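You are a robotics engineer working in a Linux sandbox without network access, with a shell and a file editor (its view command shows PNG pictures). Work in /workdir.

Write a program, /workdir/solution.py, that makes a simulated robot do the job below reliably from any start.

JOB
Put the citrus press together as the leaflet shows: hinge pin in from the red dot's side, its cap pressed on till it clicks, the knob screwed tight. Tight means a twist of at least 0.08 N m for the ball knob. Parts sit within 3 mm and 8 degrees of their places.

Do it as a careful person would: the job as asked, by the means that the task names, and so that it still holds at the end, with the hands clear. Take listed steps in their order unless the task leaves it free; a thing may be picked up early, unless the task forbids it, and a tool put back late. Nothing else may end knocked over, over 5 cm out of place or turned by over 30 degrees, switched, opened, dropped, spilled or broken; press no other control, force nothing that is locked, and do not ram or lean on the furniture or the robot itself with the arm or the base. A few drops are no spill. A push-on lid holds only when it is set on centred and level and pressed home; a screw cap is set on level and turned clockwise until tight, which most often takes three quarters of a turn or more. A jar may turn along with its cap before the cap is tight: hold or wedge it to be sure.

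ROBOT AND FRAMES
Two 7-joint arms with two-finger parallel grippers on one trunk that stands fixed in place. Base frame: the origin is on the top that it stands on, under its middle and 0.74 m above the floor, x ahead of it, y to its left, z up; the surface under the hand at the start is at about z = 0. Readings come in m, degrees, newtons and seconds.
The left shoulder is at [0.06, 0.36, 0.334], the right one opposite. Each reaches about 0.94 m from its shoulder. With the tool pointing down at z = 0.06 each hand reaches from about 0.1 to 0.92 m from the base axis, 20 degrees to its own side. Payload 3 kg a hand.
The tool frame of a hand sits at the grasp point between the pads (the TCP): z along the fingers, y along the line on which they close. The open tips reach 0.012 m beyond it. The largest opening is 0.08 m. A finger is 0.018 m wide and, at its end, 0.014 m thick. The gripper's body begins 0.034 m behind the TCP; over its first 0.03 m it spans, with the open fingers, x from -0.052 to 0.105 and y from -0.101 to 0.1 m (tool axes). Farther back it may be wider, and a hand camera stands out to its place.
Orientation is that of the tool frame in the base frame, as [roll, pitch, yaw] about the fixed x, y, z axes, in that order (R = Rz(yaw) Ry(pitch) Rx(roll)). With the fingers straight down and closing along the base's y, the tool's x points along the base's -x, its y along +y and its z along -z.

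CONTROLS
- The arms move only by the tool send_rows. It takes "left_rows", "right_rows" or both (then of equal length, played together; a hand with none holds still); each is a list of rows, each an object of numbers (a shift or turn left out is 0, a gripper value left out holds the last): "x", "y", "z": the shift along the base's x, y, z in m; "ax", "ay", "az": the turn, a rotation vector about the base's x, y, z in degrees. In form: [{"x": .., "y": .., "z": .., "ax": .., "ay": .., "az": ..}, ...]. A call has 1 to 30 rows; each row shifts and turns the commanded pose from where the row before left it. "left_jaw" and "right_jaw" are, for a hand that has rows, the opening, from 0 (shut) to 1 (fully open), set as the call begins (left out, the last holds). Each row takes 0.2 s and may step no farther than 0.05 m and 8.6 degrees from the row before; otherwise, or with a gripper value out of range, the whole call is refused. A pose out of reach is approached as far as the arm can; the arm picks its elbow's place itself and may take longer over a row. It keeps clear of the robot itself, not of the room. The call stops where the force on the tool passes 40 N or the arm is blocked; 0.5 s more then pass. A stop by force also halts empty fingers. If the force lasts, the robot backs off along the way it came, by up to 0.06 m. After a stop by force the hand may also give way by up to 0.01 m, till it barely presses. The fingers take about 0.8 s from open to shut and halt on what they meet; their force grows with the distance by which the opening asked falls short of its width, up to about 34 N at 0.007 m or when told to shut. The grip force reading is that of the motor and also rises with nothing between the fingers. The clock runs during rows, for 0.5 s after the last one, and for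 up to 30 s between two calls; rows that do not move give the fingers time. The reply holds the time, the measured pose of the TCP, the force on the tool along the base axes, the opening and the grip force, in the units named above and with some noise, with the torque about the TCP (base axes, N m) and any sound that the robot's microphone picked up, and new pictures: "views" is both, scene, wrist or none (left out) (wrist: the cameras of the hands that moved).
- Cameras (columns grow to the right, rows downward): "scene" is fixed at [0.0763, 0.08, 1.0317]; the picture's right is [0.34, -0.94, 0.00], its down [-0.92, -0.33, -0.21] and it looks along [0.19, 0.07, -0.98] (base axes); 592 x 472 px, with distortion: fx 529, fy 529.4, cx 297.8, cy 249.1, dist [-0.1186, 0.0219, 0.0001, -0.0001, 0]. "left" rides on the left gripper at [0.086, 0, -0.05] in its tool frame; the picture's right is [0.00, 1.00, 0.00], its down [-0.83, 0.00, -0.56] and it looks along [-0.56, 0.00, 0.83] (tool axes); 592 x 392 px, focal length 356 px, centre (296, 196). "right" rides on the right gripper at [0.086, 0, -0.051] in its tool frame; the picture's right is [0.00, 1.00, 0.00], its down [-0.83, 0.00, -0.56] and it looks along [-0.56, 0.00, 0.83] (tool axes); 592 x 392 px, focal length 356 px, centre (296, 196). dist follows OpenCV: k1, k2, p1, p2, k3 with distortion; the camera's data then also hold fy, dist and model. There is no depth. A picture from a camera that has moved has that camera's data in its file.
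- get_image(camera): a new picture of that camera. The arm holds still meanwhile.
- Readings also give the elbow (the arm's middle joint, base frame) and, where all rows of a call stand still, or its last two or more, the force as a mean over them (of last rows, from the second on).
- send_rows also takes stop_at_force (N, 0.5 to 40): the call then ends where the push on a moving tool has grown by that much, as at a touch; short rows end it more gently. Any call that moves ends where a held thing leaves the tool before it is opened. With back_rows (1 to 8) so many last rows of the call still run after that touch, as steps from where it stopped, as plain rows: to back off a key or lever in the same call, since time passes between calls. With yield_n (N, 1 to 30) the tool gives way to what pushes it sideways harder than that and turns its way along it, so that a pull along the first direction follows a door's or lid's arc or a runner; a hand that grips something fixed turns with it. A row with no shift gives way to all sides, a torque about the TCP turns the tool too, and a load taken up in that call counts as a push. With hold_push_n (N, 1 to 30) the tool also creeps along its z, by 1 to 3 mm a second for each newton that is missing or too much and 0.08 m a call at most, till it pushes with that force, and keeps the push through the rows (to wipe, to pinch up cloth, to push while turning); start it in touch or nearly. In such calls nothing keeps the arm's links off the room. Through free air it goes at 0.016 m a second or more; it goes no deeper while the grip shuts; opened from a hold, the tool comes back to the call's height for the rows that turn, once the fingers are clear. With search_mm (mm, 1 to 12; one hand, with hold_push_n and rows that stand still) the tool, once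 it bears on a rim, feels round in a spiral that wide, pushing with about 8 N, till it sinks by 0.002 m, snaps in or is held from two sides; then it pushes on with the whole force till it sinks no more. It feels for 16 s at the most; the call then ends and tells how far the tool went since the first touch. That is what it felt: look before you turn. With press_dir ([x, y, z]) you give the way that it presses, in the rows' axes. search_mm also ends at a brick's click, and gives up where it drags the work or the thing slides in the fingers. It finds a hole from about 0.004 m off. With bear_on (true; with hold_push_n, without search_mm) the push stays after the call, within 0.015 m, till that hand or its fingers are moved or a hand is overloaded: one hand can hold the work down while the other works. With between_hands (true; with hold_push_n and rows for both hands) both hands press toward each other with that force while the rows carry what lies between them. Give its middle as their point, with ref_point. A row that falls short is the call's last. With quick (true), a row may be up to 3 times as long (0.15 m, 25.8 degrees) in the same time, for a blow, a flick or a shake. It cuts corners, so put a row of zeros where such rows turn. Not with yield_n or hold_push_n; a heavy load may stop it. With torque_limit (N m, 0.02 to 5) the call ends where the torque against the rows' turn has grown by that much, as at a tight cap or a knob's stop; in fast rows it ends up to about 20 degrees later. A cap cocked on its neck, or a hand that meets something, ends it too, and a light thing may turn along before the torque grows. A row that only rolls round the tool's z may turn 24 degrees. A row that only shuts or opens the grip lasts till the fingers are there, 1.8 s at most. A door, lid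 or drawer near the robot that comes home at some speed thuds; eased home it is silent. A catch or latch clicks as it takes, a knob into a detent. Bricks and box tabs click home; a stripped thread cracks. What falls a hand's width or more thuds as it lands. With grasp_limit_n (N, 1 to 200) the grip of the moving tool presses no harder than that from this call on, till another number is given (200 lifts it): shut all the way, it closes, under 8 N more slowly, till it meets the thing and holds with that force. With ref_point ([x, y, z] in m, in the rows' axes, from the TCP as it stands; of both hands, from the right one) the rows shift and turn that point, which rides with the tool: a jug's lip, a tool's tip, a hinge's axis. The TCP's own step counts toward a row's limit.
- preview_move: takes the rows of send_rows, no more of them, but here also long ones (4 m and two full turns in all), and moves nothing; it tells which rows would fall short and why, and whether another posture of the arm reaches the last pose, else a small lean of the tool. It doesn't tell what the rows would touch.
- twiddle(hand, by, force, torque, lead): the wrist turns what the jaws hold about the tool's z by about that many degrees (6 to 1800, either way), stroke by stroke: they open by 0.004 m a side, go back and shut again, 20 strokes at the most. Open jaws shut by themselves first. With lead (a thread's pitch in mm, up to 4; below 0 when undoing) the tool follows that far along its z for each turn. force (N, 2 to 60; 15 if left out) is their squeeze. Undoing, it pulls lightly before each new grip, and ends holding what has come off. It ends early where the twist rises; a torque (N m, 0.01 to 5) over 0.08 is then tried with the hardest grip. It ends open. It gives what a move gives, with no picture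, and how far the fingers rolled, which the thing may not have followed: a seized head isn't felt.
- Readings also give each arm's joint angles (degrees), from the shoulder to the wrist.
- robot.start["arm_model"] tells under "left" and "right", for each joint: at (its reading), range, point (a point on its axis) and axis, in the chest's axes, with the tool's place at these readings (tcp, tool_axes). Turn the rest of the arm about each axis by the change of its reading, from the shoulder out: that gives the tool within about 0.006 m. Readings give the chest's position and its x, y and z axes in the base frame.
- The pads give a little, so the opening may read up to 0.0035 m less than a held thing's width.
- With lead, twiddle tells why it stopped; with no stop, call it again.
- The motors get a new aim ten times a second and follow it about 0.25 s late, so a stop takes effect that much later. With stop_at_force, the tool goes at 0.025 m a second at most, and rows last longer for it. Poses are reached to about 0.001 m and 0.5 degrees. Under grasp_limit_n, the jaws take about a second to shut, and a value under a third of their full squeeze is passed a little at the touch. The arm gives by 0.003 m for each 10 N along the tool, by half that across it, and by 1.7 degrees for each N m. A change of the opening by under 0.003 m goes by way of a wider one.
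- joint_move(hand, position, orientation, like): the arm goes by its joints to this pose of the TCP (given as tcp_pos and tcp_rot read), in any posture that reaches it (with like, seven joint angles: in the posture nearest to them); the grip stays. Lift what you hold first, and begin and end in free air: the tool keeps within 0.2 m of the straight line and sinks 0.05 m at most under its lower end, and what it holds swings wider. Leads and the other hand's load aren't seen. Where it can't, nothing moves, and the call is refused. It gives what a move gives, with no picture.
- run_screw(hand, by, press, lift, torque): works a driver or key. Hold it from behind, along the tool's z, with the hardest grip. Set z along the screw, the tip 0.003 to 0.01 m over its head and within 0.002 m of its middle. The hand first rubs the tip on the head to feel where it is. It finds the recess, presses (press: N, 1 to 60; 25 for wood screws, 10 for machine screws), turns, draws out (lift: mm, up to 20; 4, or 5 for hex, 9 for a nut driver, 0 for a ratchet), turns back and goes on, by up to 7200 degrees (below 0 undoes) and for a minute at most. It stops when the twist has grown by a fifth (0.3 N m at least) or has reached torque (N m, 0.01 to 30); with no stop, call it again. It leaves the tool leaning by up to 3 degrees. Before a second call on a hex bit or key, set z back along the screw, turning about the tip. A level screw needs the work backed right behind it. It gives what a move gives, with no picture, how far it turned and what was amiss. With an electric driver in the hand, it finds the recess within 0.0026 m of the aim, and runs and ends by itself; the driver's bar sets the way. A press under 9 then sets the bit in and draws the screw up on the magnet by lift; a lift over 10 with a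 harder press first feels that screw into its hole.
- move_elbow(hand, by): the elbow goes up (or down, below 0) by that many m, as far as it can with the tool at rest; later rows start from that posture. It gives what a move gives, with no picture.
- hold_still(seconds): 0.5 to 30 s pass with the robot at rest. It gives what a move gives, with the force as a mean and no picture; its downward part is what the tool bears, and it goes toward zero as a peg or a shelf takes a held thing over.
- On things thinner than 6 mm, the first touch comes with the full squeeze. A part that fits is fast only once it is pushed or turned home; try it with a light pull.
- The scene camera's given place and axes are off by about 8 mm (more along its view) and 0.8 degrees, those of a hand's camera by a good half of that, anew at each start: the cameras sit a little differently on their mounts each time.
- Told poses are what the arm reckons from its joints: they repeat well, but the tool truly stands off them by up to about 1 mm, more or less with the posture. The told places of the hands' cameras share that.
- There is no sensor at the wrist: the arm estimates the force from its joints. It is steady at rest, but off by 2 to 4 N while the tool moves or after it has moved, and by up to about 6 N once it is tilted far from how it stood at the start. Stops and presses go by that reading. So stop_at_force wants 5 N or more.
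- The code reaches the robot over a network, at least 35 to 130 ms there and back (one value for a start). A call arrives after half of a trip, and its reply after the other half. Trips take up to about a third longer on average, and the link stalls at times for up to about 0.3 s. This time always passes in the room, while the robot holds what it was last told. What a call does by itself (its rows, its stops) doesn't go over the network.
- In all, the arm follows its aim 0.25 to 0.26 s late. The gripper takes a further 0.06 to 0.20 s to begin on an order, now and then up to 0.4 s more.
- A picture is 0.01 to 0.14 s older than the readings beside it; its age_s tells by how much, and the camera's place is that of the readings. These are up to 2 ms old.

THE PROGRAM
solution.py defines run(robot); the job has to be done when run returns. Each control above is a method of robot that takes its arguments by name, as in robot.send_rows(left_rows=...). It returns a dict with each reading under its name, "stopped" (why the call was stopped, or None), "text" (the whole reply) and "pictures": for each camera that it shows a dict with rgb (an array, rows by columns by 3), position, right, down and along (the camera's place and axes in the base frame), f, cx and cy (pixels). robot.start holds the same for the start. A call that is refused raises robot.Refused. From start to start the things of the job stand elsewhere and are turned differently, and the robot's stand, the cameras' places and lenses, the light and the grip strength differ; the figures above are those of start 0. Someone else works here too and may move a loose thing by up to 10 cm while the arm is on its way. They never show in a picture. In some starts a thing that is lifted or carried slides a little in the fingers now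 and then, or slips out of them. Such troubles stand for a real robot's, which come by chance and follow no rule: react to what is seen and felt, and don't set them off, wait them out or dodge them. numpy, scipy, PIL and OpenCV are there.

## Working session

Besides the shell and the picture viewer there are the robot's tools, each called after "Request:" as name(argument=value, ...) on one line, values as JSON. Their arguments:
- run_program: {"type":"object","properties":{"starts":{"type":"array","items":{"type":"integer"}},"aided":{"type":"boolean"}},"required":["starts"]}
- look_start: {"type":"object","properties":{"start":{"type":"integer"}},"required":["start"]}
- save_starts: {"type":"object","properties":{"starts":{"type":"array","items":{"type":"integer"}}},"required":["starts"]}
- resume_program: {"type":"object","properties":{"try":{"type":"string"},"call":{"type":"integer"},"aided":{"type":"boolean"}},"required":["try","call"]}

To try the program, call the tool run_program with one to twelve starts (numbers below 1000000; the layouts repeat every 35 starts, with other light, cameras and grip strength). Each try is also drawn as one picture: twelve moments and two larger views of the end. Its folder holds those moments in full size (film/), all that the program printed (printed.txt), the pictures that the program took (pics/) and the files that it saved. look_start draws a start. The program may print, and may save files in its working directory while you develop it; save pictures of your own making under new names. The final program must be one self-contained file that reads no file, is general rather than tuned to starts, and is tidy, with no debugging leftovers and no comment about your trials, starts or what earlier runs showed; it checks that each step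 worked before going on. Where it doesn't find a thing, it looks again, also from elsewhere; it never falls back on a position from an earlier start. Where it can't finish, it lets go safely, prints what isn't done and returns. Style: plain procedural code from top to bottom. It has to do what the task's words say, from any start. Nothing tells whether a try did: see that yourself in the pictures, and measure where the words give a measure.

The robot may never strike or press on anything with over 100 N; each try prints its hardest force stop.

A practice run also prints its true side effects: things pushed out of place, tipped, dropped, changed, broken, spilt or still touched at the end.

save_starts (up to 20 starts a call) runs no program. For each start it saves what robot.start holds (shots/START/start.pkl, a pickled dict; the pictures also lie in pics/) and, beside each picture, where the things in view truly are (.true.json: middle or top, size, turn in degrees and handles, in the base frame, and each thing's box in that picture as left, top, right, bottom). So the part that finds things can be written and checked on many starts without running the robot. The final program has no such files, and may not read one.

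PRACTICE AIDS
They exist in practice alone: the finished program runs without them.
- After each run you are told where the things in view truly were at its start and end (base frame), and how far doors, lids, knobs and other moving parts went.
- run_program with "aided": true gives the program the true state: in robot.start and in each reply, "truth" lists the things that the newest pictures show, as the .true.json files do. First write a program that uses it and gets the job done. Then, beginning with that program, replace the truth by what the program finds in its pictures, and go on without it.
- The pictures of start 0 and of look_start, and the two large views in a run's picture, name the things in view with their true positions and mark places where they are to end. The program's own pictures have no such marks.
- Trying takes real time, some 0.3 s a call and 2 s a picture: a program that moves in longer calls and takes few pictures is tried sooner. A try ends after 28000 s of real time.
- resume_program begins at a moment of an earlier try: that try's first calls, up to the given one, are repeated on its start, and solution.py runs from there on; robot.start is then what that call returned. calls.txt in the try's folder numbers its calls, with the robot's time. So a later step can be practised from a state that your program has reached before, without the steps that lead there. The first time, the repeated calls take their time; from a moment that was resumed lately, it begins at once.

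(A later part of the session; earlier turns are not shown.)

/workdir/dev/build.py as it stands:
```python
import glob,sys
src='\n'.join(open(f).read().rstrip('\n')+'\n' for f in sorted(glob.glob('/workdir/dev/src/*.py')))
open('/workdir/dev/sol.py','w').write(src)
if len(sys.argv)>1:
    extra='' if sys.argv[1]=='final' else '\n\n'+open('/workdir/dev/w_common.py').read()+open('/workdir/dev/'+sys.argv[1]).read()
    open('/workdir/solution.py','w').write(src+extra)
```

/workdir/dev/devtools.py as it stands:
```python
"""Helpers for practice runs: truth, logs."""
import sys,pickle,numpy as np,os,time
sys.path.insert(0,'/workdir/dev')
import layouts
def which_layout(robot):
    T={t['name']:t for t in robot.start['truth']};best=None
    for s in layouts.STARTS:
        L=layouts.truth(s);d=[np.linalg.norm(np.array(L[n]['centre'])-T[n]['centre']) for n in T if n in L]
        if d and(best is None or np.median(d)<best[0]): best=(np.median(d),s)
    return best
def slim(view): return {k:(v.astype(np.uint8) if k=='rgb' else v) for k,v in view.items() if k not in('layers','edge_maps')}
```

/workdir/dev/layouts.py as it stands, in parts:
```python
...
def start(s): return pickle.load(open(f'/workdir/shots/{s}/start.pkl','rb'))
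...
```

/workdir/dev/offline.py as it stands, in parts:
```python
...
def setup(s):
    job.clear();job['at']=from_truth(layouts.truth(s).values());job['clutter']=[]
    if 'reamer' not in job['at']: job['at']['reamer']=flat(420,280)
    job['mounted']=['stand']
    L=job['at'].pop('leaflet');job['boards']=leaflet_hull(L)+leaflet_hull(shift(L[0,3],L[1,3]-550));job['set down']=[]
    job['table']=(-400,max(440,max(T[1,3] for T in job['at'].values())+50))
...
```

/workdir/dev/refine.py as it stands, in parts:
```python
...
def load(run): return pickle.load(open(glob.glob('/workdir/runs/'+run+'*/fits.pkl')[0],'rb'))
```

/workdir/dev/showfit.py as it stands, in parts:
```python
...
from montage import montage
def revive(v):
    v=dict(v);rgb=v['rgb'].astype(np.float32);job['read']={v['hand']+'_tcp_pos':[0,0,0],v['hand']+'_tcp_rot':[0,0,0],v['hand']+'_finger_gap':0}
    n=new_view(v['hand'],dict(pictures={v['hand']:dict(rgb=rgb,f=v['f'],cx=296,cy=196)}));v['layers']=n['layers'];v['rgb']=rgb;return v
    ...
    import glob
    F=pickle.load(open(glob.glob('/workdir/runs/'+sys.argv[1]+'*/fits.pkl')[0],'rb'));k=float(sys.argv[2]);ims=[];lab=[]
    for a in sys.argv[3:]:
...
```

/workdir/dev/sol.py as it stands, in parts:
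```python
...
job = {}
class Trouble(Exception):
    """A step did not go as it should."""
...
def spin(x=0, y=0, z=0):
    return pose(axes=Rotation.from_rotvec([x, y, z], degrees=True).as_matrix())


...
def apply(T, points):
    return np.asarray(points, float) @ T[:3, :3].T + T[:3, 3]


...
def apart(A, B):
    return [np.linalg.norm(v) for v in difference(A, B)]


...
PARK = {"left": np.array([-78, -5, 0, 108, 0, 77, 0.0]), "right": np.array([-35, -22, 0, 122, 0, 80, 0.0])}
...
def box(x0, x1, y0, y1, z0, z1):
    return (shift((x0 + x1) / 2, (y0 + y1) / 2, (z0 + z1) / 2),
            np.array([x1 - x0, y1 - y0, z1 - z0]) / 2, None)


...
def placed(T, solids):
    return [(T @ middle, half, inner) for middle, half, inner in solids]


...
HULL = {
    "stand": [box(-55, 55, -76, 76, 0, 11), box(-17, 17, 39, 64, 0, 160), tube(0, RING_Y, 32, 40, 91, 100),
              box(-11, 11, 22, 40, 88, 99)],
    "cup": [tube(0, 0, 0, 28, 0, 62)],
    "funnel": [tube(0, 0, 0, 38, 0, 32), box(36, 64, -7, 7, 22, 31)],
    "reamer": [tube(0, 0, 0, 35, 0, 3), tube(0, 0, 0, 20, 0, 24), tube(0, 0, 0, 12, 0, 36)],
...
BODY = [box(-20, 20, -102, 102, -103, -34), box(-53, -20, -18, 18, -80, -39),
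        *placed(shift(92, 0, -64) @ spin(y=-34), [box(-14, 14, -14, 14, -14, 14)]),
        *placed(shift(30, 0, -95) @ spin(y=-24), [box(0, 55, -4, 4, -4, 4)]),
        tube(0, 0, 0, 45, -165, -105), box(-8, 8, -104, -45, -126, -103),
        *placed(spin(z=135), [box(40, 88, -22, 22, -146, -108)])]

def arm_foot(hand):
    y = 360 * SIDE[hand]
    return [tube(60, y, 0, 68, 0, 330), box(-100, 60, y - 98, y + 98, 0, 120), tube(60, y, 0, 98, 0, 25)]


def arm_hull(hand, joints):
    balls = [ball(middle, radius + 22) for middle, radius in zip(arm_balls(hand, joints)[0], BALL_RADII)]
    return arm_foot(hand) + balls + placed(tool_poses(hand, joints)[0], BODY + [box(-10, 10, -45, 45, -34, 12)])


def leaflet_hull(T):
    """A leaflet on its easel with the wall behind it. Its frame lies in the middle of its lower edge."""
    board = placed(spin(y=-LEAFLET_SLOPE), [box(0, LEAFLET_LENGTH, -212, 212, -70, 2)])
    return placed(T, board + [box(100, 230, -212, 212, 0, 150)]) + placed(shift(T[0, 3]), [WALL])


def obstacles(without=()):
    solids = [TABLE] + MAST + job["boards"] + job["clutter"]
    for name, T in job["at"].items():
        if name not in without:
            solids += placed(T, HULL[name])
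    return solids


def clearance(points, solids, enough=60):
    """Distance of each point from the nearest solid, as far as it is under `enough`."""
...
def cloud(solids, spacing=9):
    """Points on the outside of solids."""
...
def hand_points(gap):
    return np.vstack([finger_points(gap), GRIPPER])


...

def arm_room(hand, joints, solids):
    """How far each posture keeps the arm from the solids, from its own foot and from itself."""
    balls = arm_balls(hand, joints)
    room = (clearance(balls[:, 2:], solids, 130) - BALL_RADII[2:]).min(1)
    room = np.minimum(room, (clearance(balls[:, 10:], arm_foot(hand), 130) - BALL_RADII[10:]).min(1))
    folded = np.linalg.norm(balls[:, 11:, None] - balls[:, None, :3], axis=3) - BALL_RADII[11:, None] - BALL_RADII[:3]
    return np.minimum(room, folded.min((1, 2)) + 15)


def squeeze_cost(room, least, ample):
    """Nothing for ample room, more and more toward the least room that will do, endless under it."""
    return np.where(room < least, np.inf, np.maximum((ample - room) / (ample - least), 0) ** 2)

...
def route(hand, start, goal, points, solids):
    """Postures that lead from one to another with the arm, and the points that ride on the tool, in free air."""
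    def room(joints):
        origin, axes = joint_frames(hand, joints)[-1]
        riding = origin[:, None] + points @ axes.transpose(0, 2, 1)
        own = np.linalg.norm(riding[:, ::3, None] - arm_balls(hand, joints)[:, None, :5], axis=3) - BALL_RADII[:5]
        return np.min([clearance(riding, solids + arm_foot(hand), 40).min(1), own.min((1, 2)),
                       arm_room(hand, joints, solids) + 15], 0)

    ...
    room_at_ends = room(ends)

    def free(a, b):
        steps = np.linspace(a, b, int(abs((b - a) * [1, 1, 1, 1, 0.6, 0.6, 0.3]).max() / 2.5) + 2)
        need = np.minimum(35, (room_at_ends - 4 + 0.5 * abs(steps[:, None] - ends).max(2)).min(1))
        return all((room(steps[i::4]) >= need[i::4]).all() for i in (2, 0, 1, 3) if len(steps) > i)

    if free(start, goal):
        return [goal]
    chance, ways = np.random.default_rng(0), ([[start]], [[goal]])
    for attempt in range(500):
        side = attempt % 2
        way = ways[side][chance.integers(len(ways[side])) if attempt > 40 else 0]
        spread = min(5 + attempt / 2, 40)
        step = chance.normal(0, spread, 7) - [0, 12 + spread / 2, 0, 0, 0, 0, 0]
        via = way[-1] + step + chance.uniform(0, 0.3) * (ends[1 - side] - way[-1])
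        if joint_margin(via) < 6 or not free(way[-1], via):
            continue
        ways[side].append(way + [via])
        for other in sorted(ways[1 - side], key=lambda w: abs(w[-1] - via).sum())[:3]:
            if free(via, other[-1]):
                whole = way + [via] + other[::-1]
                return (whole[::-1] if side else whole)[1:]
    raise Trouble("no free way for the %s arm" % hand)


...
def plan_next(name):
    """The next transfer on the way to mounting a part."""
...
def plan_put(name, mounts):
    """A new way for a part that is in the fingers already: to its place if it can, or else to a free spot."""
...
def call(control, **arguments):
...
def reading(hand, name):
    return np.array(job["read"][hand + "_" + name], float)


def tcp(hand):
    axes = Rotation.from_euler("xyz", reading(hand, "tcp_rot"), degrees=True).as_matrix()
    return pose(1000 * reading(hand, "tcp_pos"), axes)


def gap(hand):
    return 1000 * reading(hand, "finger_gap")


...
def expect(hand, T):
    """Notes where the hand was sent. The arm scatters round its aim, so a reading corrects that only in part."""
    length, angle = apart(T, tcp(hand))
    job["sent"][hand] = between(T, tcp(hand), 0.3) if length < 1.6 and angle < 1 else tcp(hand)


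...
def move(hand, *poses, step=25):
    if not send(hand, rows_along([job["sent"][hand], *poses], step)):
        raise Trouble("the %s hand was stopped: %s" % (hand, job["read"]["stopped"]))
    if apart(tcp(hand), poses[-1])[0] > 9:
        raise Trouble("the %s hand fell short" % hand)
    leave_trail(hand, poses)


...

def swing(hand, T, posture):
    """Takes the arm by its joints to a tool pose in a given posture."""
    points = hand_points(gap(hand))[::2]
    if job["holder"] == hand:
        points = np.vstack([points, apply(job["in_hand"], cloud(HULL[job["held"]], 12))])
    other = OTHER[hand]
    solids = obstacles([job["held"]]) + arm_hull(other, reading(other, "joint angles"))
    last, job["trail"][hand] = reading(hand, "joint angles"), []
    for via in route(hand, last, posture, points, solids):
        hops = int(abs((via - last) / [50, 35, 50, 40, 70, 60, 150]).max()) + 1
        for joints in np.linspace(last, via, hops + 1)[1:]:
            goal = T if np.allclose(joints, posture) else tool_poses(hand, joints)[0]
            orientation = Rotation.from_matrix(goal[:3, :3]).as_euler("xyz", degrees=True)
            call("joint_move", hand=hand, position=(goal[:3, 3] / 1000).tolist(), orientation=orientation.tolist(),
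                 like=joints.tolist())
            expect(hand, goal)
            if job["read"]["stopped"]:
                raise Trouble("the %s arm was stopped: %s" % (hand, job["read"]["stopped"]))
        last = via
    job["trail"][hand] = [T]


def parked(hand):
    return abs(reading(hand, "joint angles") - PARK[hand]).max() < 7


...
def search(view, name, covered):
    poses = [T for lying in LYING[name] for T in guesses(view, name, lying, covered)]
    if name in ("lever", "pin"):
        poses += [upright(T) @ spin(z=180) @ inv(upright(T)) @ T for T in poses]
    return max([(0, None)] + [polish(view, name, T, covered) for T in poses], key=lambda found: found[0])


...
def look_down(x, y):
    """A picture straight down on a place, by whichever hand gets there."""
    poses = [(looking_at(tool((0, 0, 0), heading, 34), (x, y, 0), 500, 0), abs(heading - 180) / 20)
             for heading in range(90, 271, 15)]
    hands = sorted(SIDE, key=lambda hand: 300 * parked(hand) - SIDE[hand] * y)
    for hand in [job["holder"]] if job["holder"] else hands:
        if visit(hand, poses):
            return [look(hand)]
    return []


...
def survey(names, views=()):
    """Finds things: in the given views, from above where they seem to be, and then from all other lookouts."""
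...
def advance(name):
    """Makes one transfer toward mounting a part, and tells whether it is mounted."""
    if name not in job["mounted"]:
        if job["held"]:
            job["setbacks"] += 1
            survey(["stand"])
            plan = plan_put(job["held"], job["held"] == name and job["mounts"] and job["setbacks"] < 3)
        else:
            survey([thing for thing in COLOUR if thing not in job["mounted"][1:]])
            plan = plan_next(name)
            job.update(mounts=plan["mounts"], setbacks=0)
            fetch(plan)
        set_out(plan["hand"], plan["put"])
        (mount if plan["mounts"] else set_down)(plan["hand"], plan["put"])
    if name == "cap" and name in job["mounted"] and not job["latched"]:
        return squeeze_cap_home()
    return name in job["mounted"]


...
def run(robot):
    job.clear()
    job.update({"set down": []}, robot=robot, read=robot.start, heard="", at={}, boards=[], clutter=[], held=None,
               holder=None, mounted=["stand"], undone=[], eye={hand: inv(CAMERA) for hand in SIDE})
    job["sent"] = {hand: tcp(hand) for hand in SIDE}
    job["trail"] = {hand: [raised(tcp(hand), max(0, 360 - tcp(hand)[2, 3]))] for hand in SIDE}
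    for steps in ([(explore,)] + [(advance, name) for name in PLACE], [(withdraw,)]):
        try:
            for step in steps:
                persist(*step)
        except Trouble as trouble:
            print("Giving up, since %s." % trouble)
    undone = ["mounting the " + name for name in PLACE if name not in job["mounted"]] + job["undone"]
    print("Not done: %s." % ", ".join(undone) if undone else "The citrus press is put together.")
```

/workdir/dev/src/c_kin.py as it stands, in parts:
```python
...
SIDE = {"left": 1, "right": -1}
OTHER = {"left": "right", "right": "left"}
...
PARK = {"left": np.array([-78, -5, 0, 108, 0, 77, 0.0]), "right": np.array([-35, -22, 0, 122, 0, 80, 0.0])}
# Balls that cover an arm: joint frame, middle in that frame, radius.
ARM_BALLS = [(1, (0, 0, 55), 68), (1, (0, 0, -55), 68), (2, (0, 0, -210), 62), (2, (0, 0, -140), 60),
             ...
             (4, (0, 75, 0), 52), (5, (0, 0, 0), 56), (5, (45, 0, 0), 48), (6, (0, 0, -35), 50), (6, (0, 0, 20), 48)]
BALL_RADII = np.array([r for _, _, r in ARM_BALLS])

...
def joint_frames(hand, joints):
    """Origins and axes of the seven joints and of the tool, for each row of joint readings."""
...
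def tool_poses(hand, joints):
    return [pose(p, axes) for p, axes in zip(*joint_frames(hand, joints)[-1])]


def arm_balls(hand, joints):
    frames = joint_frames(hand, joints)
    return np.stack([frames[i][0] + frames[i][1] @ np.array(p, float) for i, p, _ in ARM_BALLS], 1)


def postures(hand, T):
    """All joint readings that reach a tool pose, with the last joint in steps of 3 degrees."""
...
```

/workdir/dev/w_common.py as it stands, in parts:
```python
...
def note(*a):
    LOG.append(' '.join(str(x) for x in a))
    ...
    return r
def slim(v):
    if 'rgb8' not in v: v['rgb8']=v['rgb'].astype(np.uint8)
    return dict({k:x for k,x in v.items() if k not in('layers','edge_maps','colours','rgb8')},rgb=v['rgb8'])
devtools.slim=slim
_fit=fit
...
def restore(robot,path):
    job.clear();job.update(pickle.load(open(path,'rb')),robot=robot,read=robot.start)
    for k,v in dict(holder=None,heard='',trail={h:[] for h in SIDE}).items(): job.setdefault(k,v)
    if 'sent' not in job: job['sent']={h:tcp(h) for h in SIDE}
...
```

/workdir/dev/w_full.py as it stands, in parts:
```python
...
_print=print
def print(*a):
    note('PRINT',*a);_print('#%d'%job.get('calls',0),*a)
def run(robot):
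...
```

View /workdir/dev/m1.png

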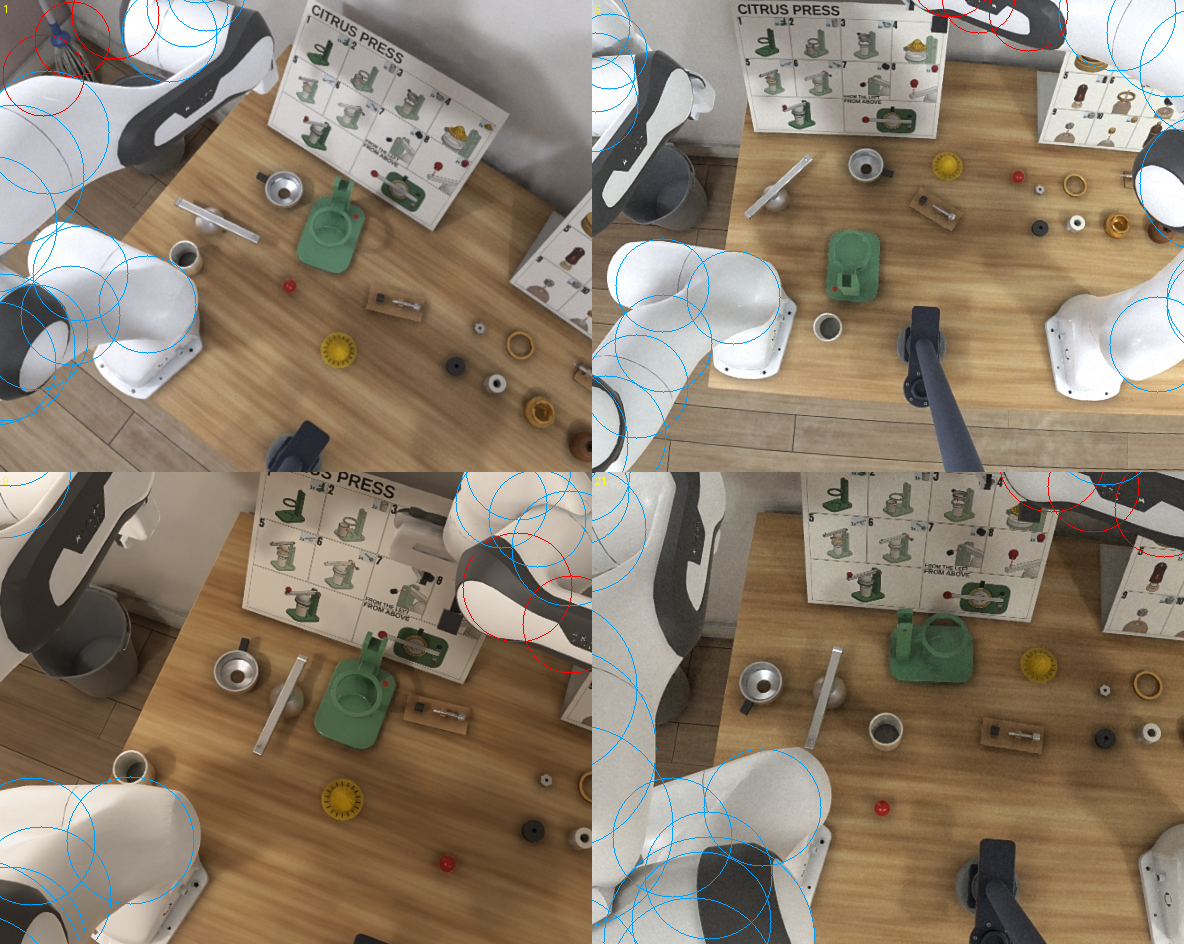

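```bash
cd /workdir/dev && cat > ed.py <<'EOF'
def sub(f,*pairs):
    p='/workdir/dev/'+(f if f.endswith('.py') else 'src/'+f+'.py');s=open(p).read()
    for a,b in zip(pairs[::2],pairs[1::2]):
        assert s.count(a)==1,(f,s.count(a),a[:70]);s=s.replace(a,b)
    open(p,'w').write(s)
def fn(f,name,new):
    """replace a top-level function"""
    import re
    p='/workdir/dev/src/'+f+'.py';s=open(p).read();m=re.search(r'^def %s\(.*?(?=^\S|\Z)'%name,s,re.S|re.M);assert m,name
    tail=m.group(0)[len(m.group(0).rstrip('\n')):]
    open(p,'w').write(s[:m.start()]+(new.strip('\n')+tail if new else '')+s[m.end():])
EOF
python3 - <<'EOF'
from ed import *
s=open('src/c_kin.py').read();a=s.index('# Balls that cover');b=s.index('BALL_RADII =')
open('src/c_kin.py','w').write(s[:a]+'''# Balls that cover the right arm, whose mirror image the left one is: joint frame, middle in that frame, radius.
ARM_BALLS = [(0, (0, -30, -85), 62), (1, (0, 0, 62), 68), (1, (0, 0, -62), 68), (1, (0, -85, 30), 62),
             (2, (0, 0, -210), 62), (2, (0, 0, -140), 60), (2, (0, 0, -70), 62), (3, (0, 0, 55), 62),
             (3, (0, 0, -55), 62), (3, (-60, 70, 0), 58), (4, (0, 0, -270), 60), (4, (0, 10, -210), 58),
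             (4, (0, 70, -140), 42), (4, (0, 85, -70), 42), (4, (0, 75, 0), 52), (5, (0, 0, 0), 56),
             (5, (45, 0, 0), 48), (6, (0, 0, -35), 50), (6, (0, 0, 20), 48)]
UPPER, LOWER = slice(0, 7), slice(12, None)
'''+s[b:])
fn('c_kin','arm_balls','''
def arm_balls(hand, joints):
    frames = joint_frames("right", joints)
    balls = np.stack([frames[i][0] + frames[i][1] @ np.array(p, float) for i, p, _ in ARM_BALLS], 1)
    return balls * [1, -SIDE[hand], 1]
''')
sub('d_plan','''box(-8, 8, -104, -45, -126, -103),
        *placed(spin(z=135), [box(40, 88, -22, 22, -146, -108)])]''','''box(-8, 8, -104, 104, -126, -103),
        *[placed(spin(z=turn), [box(40, 88, -22, 22, -146, -108)])[0] for turn in (135, -135)]]
HAND = BODY + [box(-10, 10, -45, 45, -34, 12)]''',
'BODY + [box(-10, 10, -45, 45, -34, 12)])\n\n\ndef leaflet','HAND)\n\n\ndef leaflet',
'''        own = np.linalg.norm(riding[:, ::3, None] - arm_balls(hand, joints)[:, None, :5], axis=3) - BALL_RADII[:5]
''','''        own = np.linalg.norm(riding[:, ::3, None] - arm_balls(hand, joints)[:, None, UPPER], axis=3) - BALL_RADII[UPPER]
''',
'arm_room(hand, joints, solids) + 15], 0)','arm_room(hand, joints, solids) + 22], 0)')
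fn('d_plan','arm_room','''
def arm_room(hand, joints, solids):
    """How far each posture keeps the arm from the solids, from itself and from the postures that have failed."""
    balls, (origin, axes) = arm_balls(hand, joints), joint_frames(hand, joints)[-1]
    folded = np.linalg.norm(balls[:, LOWER, None] - balls[:, None, UPPER], axis=3) - BALL_RADII[LOWER, None]
    rooms = [clearance(balls[:, 4:], solids, 130) - BALL_RADII[4:],
             clearance(balls[:, LOWER], arm_foot(hand), 130) - BALL_RADII[LOWER] - 10,
             clearance((balls[:, UPPER] - origin[:, None]) @ axes, HAND, 150) - BALL_RADII[UPPER] - 17,
             folded.min(1) - BALL_RADII[UPPER] - 10]
    rooms += [abs(joints - failed).max(1, keepdims=True) - 6 for failed in job["shunned"][hand]]
    return np.hstack(rooms).min(1)
''')
sub('f_move','''    if apart(tcp(hand), poses[-1])[0] > 9:
''','''    if apart(tcp(hand), poses[-1])[0] > 9:
        job["shunned"][hand].append(reading(hand, "joint angles"))
''')
fn('f_move','swing','''
def swing(hand, T, posture):
    """Takes the arm by its joints to a tool pose in a given posture. A posture that fails is shunned from then on."""
    points = hand_points(gap(hand))[::2]
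    if job["holder"] == hand:
        points = np.vstack([points, apply(job["in_hand"], cloud(HULL[job["held"]], 12))])
    other = OTHER[hand]
    solids = obstacles([job["held"]]) + arm_hull(other, reading(other, "joint angles"))
    last, job["trail"][hand] = reading(hand, "joint angles"), []
    job["shunned"][hand].append(posture)
    for via in route(hand, last, posture, points, solids):
        hops = int(abs((via - last) / [50, 35, 50, 40, 70, 60, 150]).max()) + 1
        for joints in np.linspace(last, via, hops + 1)[1:]:
            goal = T if np.allclose(joints, posture) else tool_poses(hand, joints)[0]
            orientation = Rotation.from_matrix(goal[:3, :3]).as_euler("xyz", degrees=True)
            job["shunned"][hand][-1] = joints
            call("joint_move", hand=hand, position=(goal[:3, 3] / 1000).tolist(), orientation=orientation.tolist(),
                 like=joints.tolist())
            expect(hand, goal)
            if job["read"]["stopped"]:
                raise Trouble("the %s arm was stopped: %s" % (hand, job["read"]["stopped"]))
        last = via
    job["shunned"][hand].pop()
    job["trail"][hand] = [T]
''')
EOF
grep -n "shunned" src/*.py | wc -l
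```

```text
6
```

```bash
cd /workdir/dev && python3 - <<'EOF'
from ed import *
fn('f_move','swing','''
def swing(hand, T, posture):
    """Takes the arm by its joints to a tool pose in a given posture. A posture that fails is shunned from then on."""
    points = hand_points(gap(hand))[::2]
    if job["holder"] == hand:
        points = np.vstack([points, apply(job["in_hand"], cloud(HULL[job["held"]], 12))])
    solids = obstacles([job["held"]]) + arm_hull(OTHER[hand], reading(OTHER[hand], "joint angles"))
    joints, job["trail"][hand] = posture, []
    try:
        for joints in in_hops(route(hand, reading(hand, "joint angles"), posture, points, solids)):
            goal = T if np.allclose(joints, posture) else tool_poses(hand, joints)[0]
            orientation = Rotation.from_matrix(goal[:3, :3]).as_euler("xyz", degrees=True)
            call("joint_move", hand=hand, position=(goal[:3, 3] / 1000).tolist(), orientation=orientation.tolist(),
                 like=joints.tolist())
            expect(hand, goal)
            if job["read"]["stopped"]:
                raise Trouble("the %s arm was stopped: %s" % (hand, job["read"]["stopped"]))
    except Trouble:
        job["shunned"][hand].append(joints)
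        raise
    job["trail"][hand] = [T]
''')
sub('f_move','def swing(','''def in_hops(way):
    """Cuts a way into hops so short that the arm does not look for a way of its own."""
    for a, b in zip(way, way[1:]):
        yield from np.linspace(a, b, int(abs((b - a) / [50, 35, 50, 40, 70, 60, 150]).max()) + 2)[1:]


def swing(''')
sub('d_plan','        return [goal]\n','        return [start, goal]\n','return (whole[::-1] if side else whole)[1:]','return whole[::-1] if side else whole')
sub('z_run','''    job["sent"] = {hand: tcp(hand) for hand in SIDE}
''','''    job["sent"] = {hand: tcp(hand) for hand in SIDE}
    job["shunned"] = {hand: [] for hand in SIDE}
''','''            survey(["stand"])
            plan = plan_put(job["held"], job["held"] == name and job["mounts"] and job["setbacks"] < 3)''','''            plan = plan_put(job["held"], job["mounts"] and job["setbacks"] < 2)''')
sub('i_find','for hand in [job["holder"]] if job["holder"] else hands:','for hand in hands:')
sub('offline.py',"job['set down']=[]","job['set down']=[];job['shunned']={h:[] for h in SIDE};job.update(held=None,holder=None)")
sub('w_common.py',"dict(holder=None,heard='',","dict(shunned={h:[] for h in SIDE},holder=None,heard='',")
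EOF
python3 build.py && cat > t_route.py <<'EOF'
from offline import *
import pickle,time
job.update(pickle.load(open('/workdir/runs/031_start7/cp_330.pkl','rb')));job['shunned']={h:[] for h in SIDE}
p=plan_next('knob');h=p['hand'];print(h,p['cost'],p['take']['cost'],p['take']['joints'].round(),p['take']['path'][0][:3,3].round())
solids=obstacles()+arm_hull(OTHER[h],PARK[OTHER[h]]);t0=time.time()
try: print(np.round(route(h,PARK[h],p['take']['joints'],hand_points(30)[::2],solids)),time.time()-t0)
except Trouble as e: print(e,time.time()-t0)
J=np.linspace(PARK[h],p['take']['joints'],16)
for j in J: print(j.round(),tool_poses(h,j)[0][:3,3].round(),clearance(apply(tool_poses(h,j)[0],hand_points(30)),solids).min().round(),arm_room(h,j[None],solids).round())
EOF
python3 t_route.py
```

```text
right 4.94031410992808 3.2471899953083625 [ 15.  64.  75. 123. -75.  64.  12.] [ 88. 178.  97.]
[[-35. -22.   0. 122.   0.  80.   0.]
 [-18. -17.  35. 134. -15.  56.   4.]
 [ -3.  -4.  61. 122. -35.  49.  26.]
 [ 15.  64.  75. 123. -75.  64.  12.]] 0.3457038402557373
[-35. -22.   0. 122.   0.  80.   0.] [ 419. -612.  465.] 60.0 [64.]
[-32. -16.   5. 122.  -5.  79.   1.] [ 458. -577.  422.] 60.0 [64.]
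[-28. -10.  10. 122. -10.  78.   2.] [ 491. -536.  378.] 60.0 [64.]
[-25.  -5.  15. 122. -15.  77.   2.] [ 516. -488.  334.] 49.0 [50.]
[-22.   1.  20. 122. -20.  76.   3.] [ 533. -435.  291.] 28.0 [27.]
[-18.   7.  25. 122. -25.  75.   4.] [ 541. -376.  249.] 15.0 [21.]
[-15.  13.  30. 123. -30.  74.   5.] [ 540. -313.  208.] 3.0 [32.]
[-12.  18.  35. 123. -35.  73.   6.] [ 527. -247.  171.] -1.0 [49.]
[ -8.  24.  40. 123. -40.  72.   6.] [ 503. -180.  138.] -1.0 [51.]
[ -5.  30.  45. 123. -45.  71.   7.] [ 468. -114.  109.] 9.0 [64.]
[ -2.  36.  50. 123. -50.  69.   8.] [423. -50.  87.] 0.0 [44.]
[  2.  41.  55. 123. -55.  68.   9.] [367.  10.  71.] -1.0 [34.]
[  5.  47.  60. 123. -60.  67.  10.] [304.  64.  64.] -1.0 [31.]
[  9.  53.  65. 123. -65.  66.  10.] [234. 110.  66.] -1.0 [52.]
[ 12.  59.  70. 123. -70.  65.  11.] [161. 148.  77.] 34.0 [34.]
[ 15.  64.  75. 123. -75.  64.  12.] [ 88. 178.  97.] 28.0 [27.]
```

```bash
cd /workdir/dev && python3 - <<'EOF'
from ed import *
sub('w_common.py','''def slim(v):
    if 'rgb8' not in v: v['rgb8']=v['rgb'].astype(np.uint8)
    return dict({k:x for k,x in v.items() if k not in('layers','edge_maps','colours','rgb8')},rgb=v['rgb8'])
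''','''_new_view=new_view
def new_view(hand,reply):
    v=_new_view(hand,reply);v['file']='v_%d.png'%job.get('calls',0);cv2.imwrite(v['file'],v['rgb'][:,:,::-1].astype(np.uint8));return v
def slim(v): return {k:x for k,x in v.items() if k not in('layers','edge_maps','colours','rgb')}
''')
sub('showfit.py','''def revive(v):
    v=dict(v);''','''DIR=['']
def revive(v):
    v=dict(v)
    if 'rgb' not in v: v['rgb']=cv2.imread(DIR[0]+'/'+v['file'])[:,:,::-1]
    ''',"F=pickle.load(open(glob.glob('/workdir/runs/'+sys.argv[1]+'*/fits.pkl')[0],'rb'))","DIR[0]='/workdir/runs/'+sys.argv[1];F=pickle.load(open(DIR[0]+'/fits.pkl','rb'))")
sub('w_full.py','''    note('PRINT',*a);_print('#%d'%job.get('calls',0),*a)''','''    note('PRINT',*a);t=' '.join(map(str,a)).replace('Trying again, since the ','~').replace('mounting the ','')
    if t!=job.get('said'): _print('#%d'%job.get('calls',0),t[:110])
    job['said']=t''')
EOF
python3 build.py w_full.py && df -h /workdir | tail -1
```

```text
/dev/vda        252G  2.6G   79G   4% /
```

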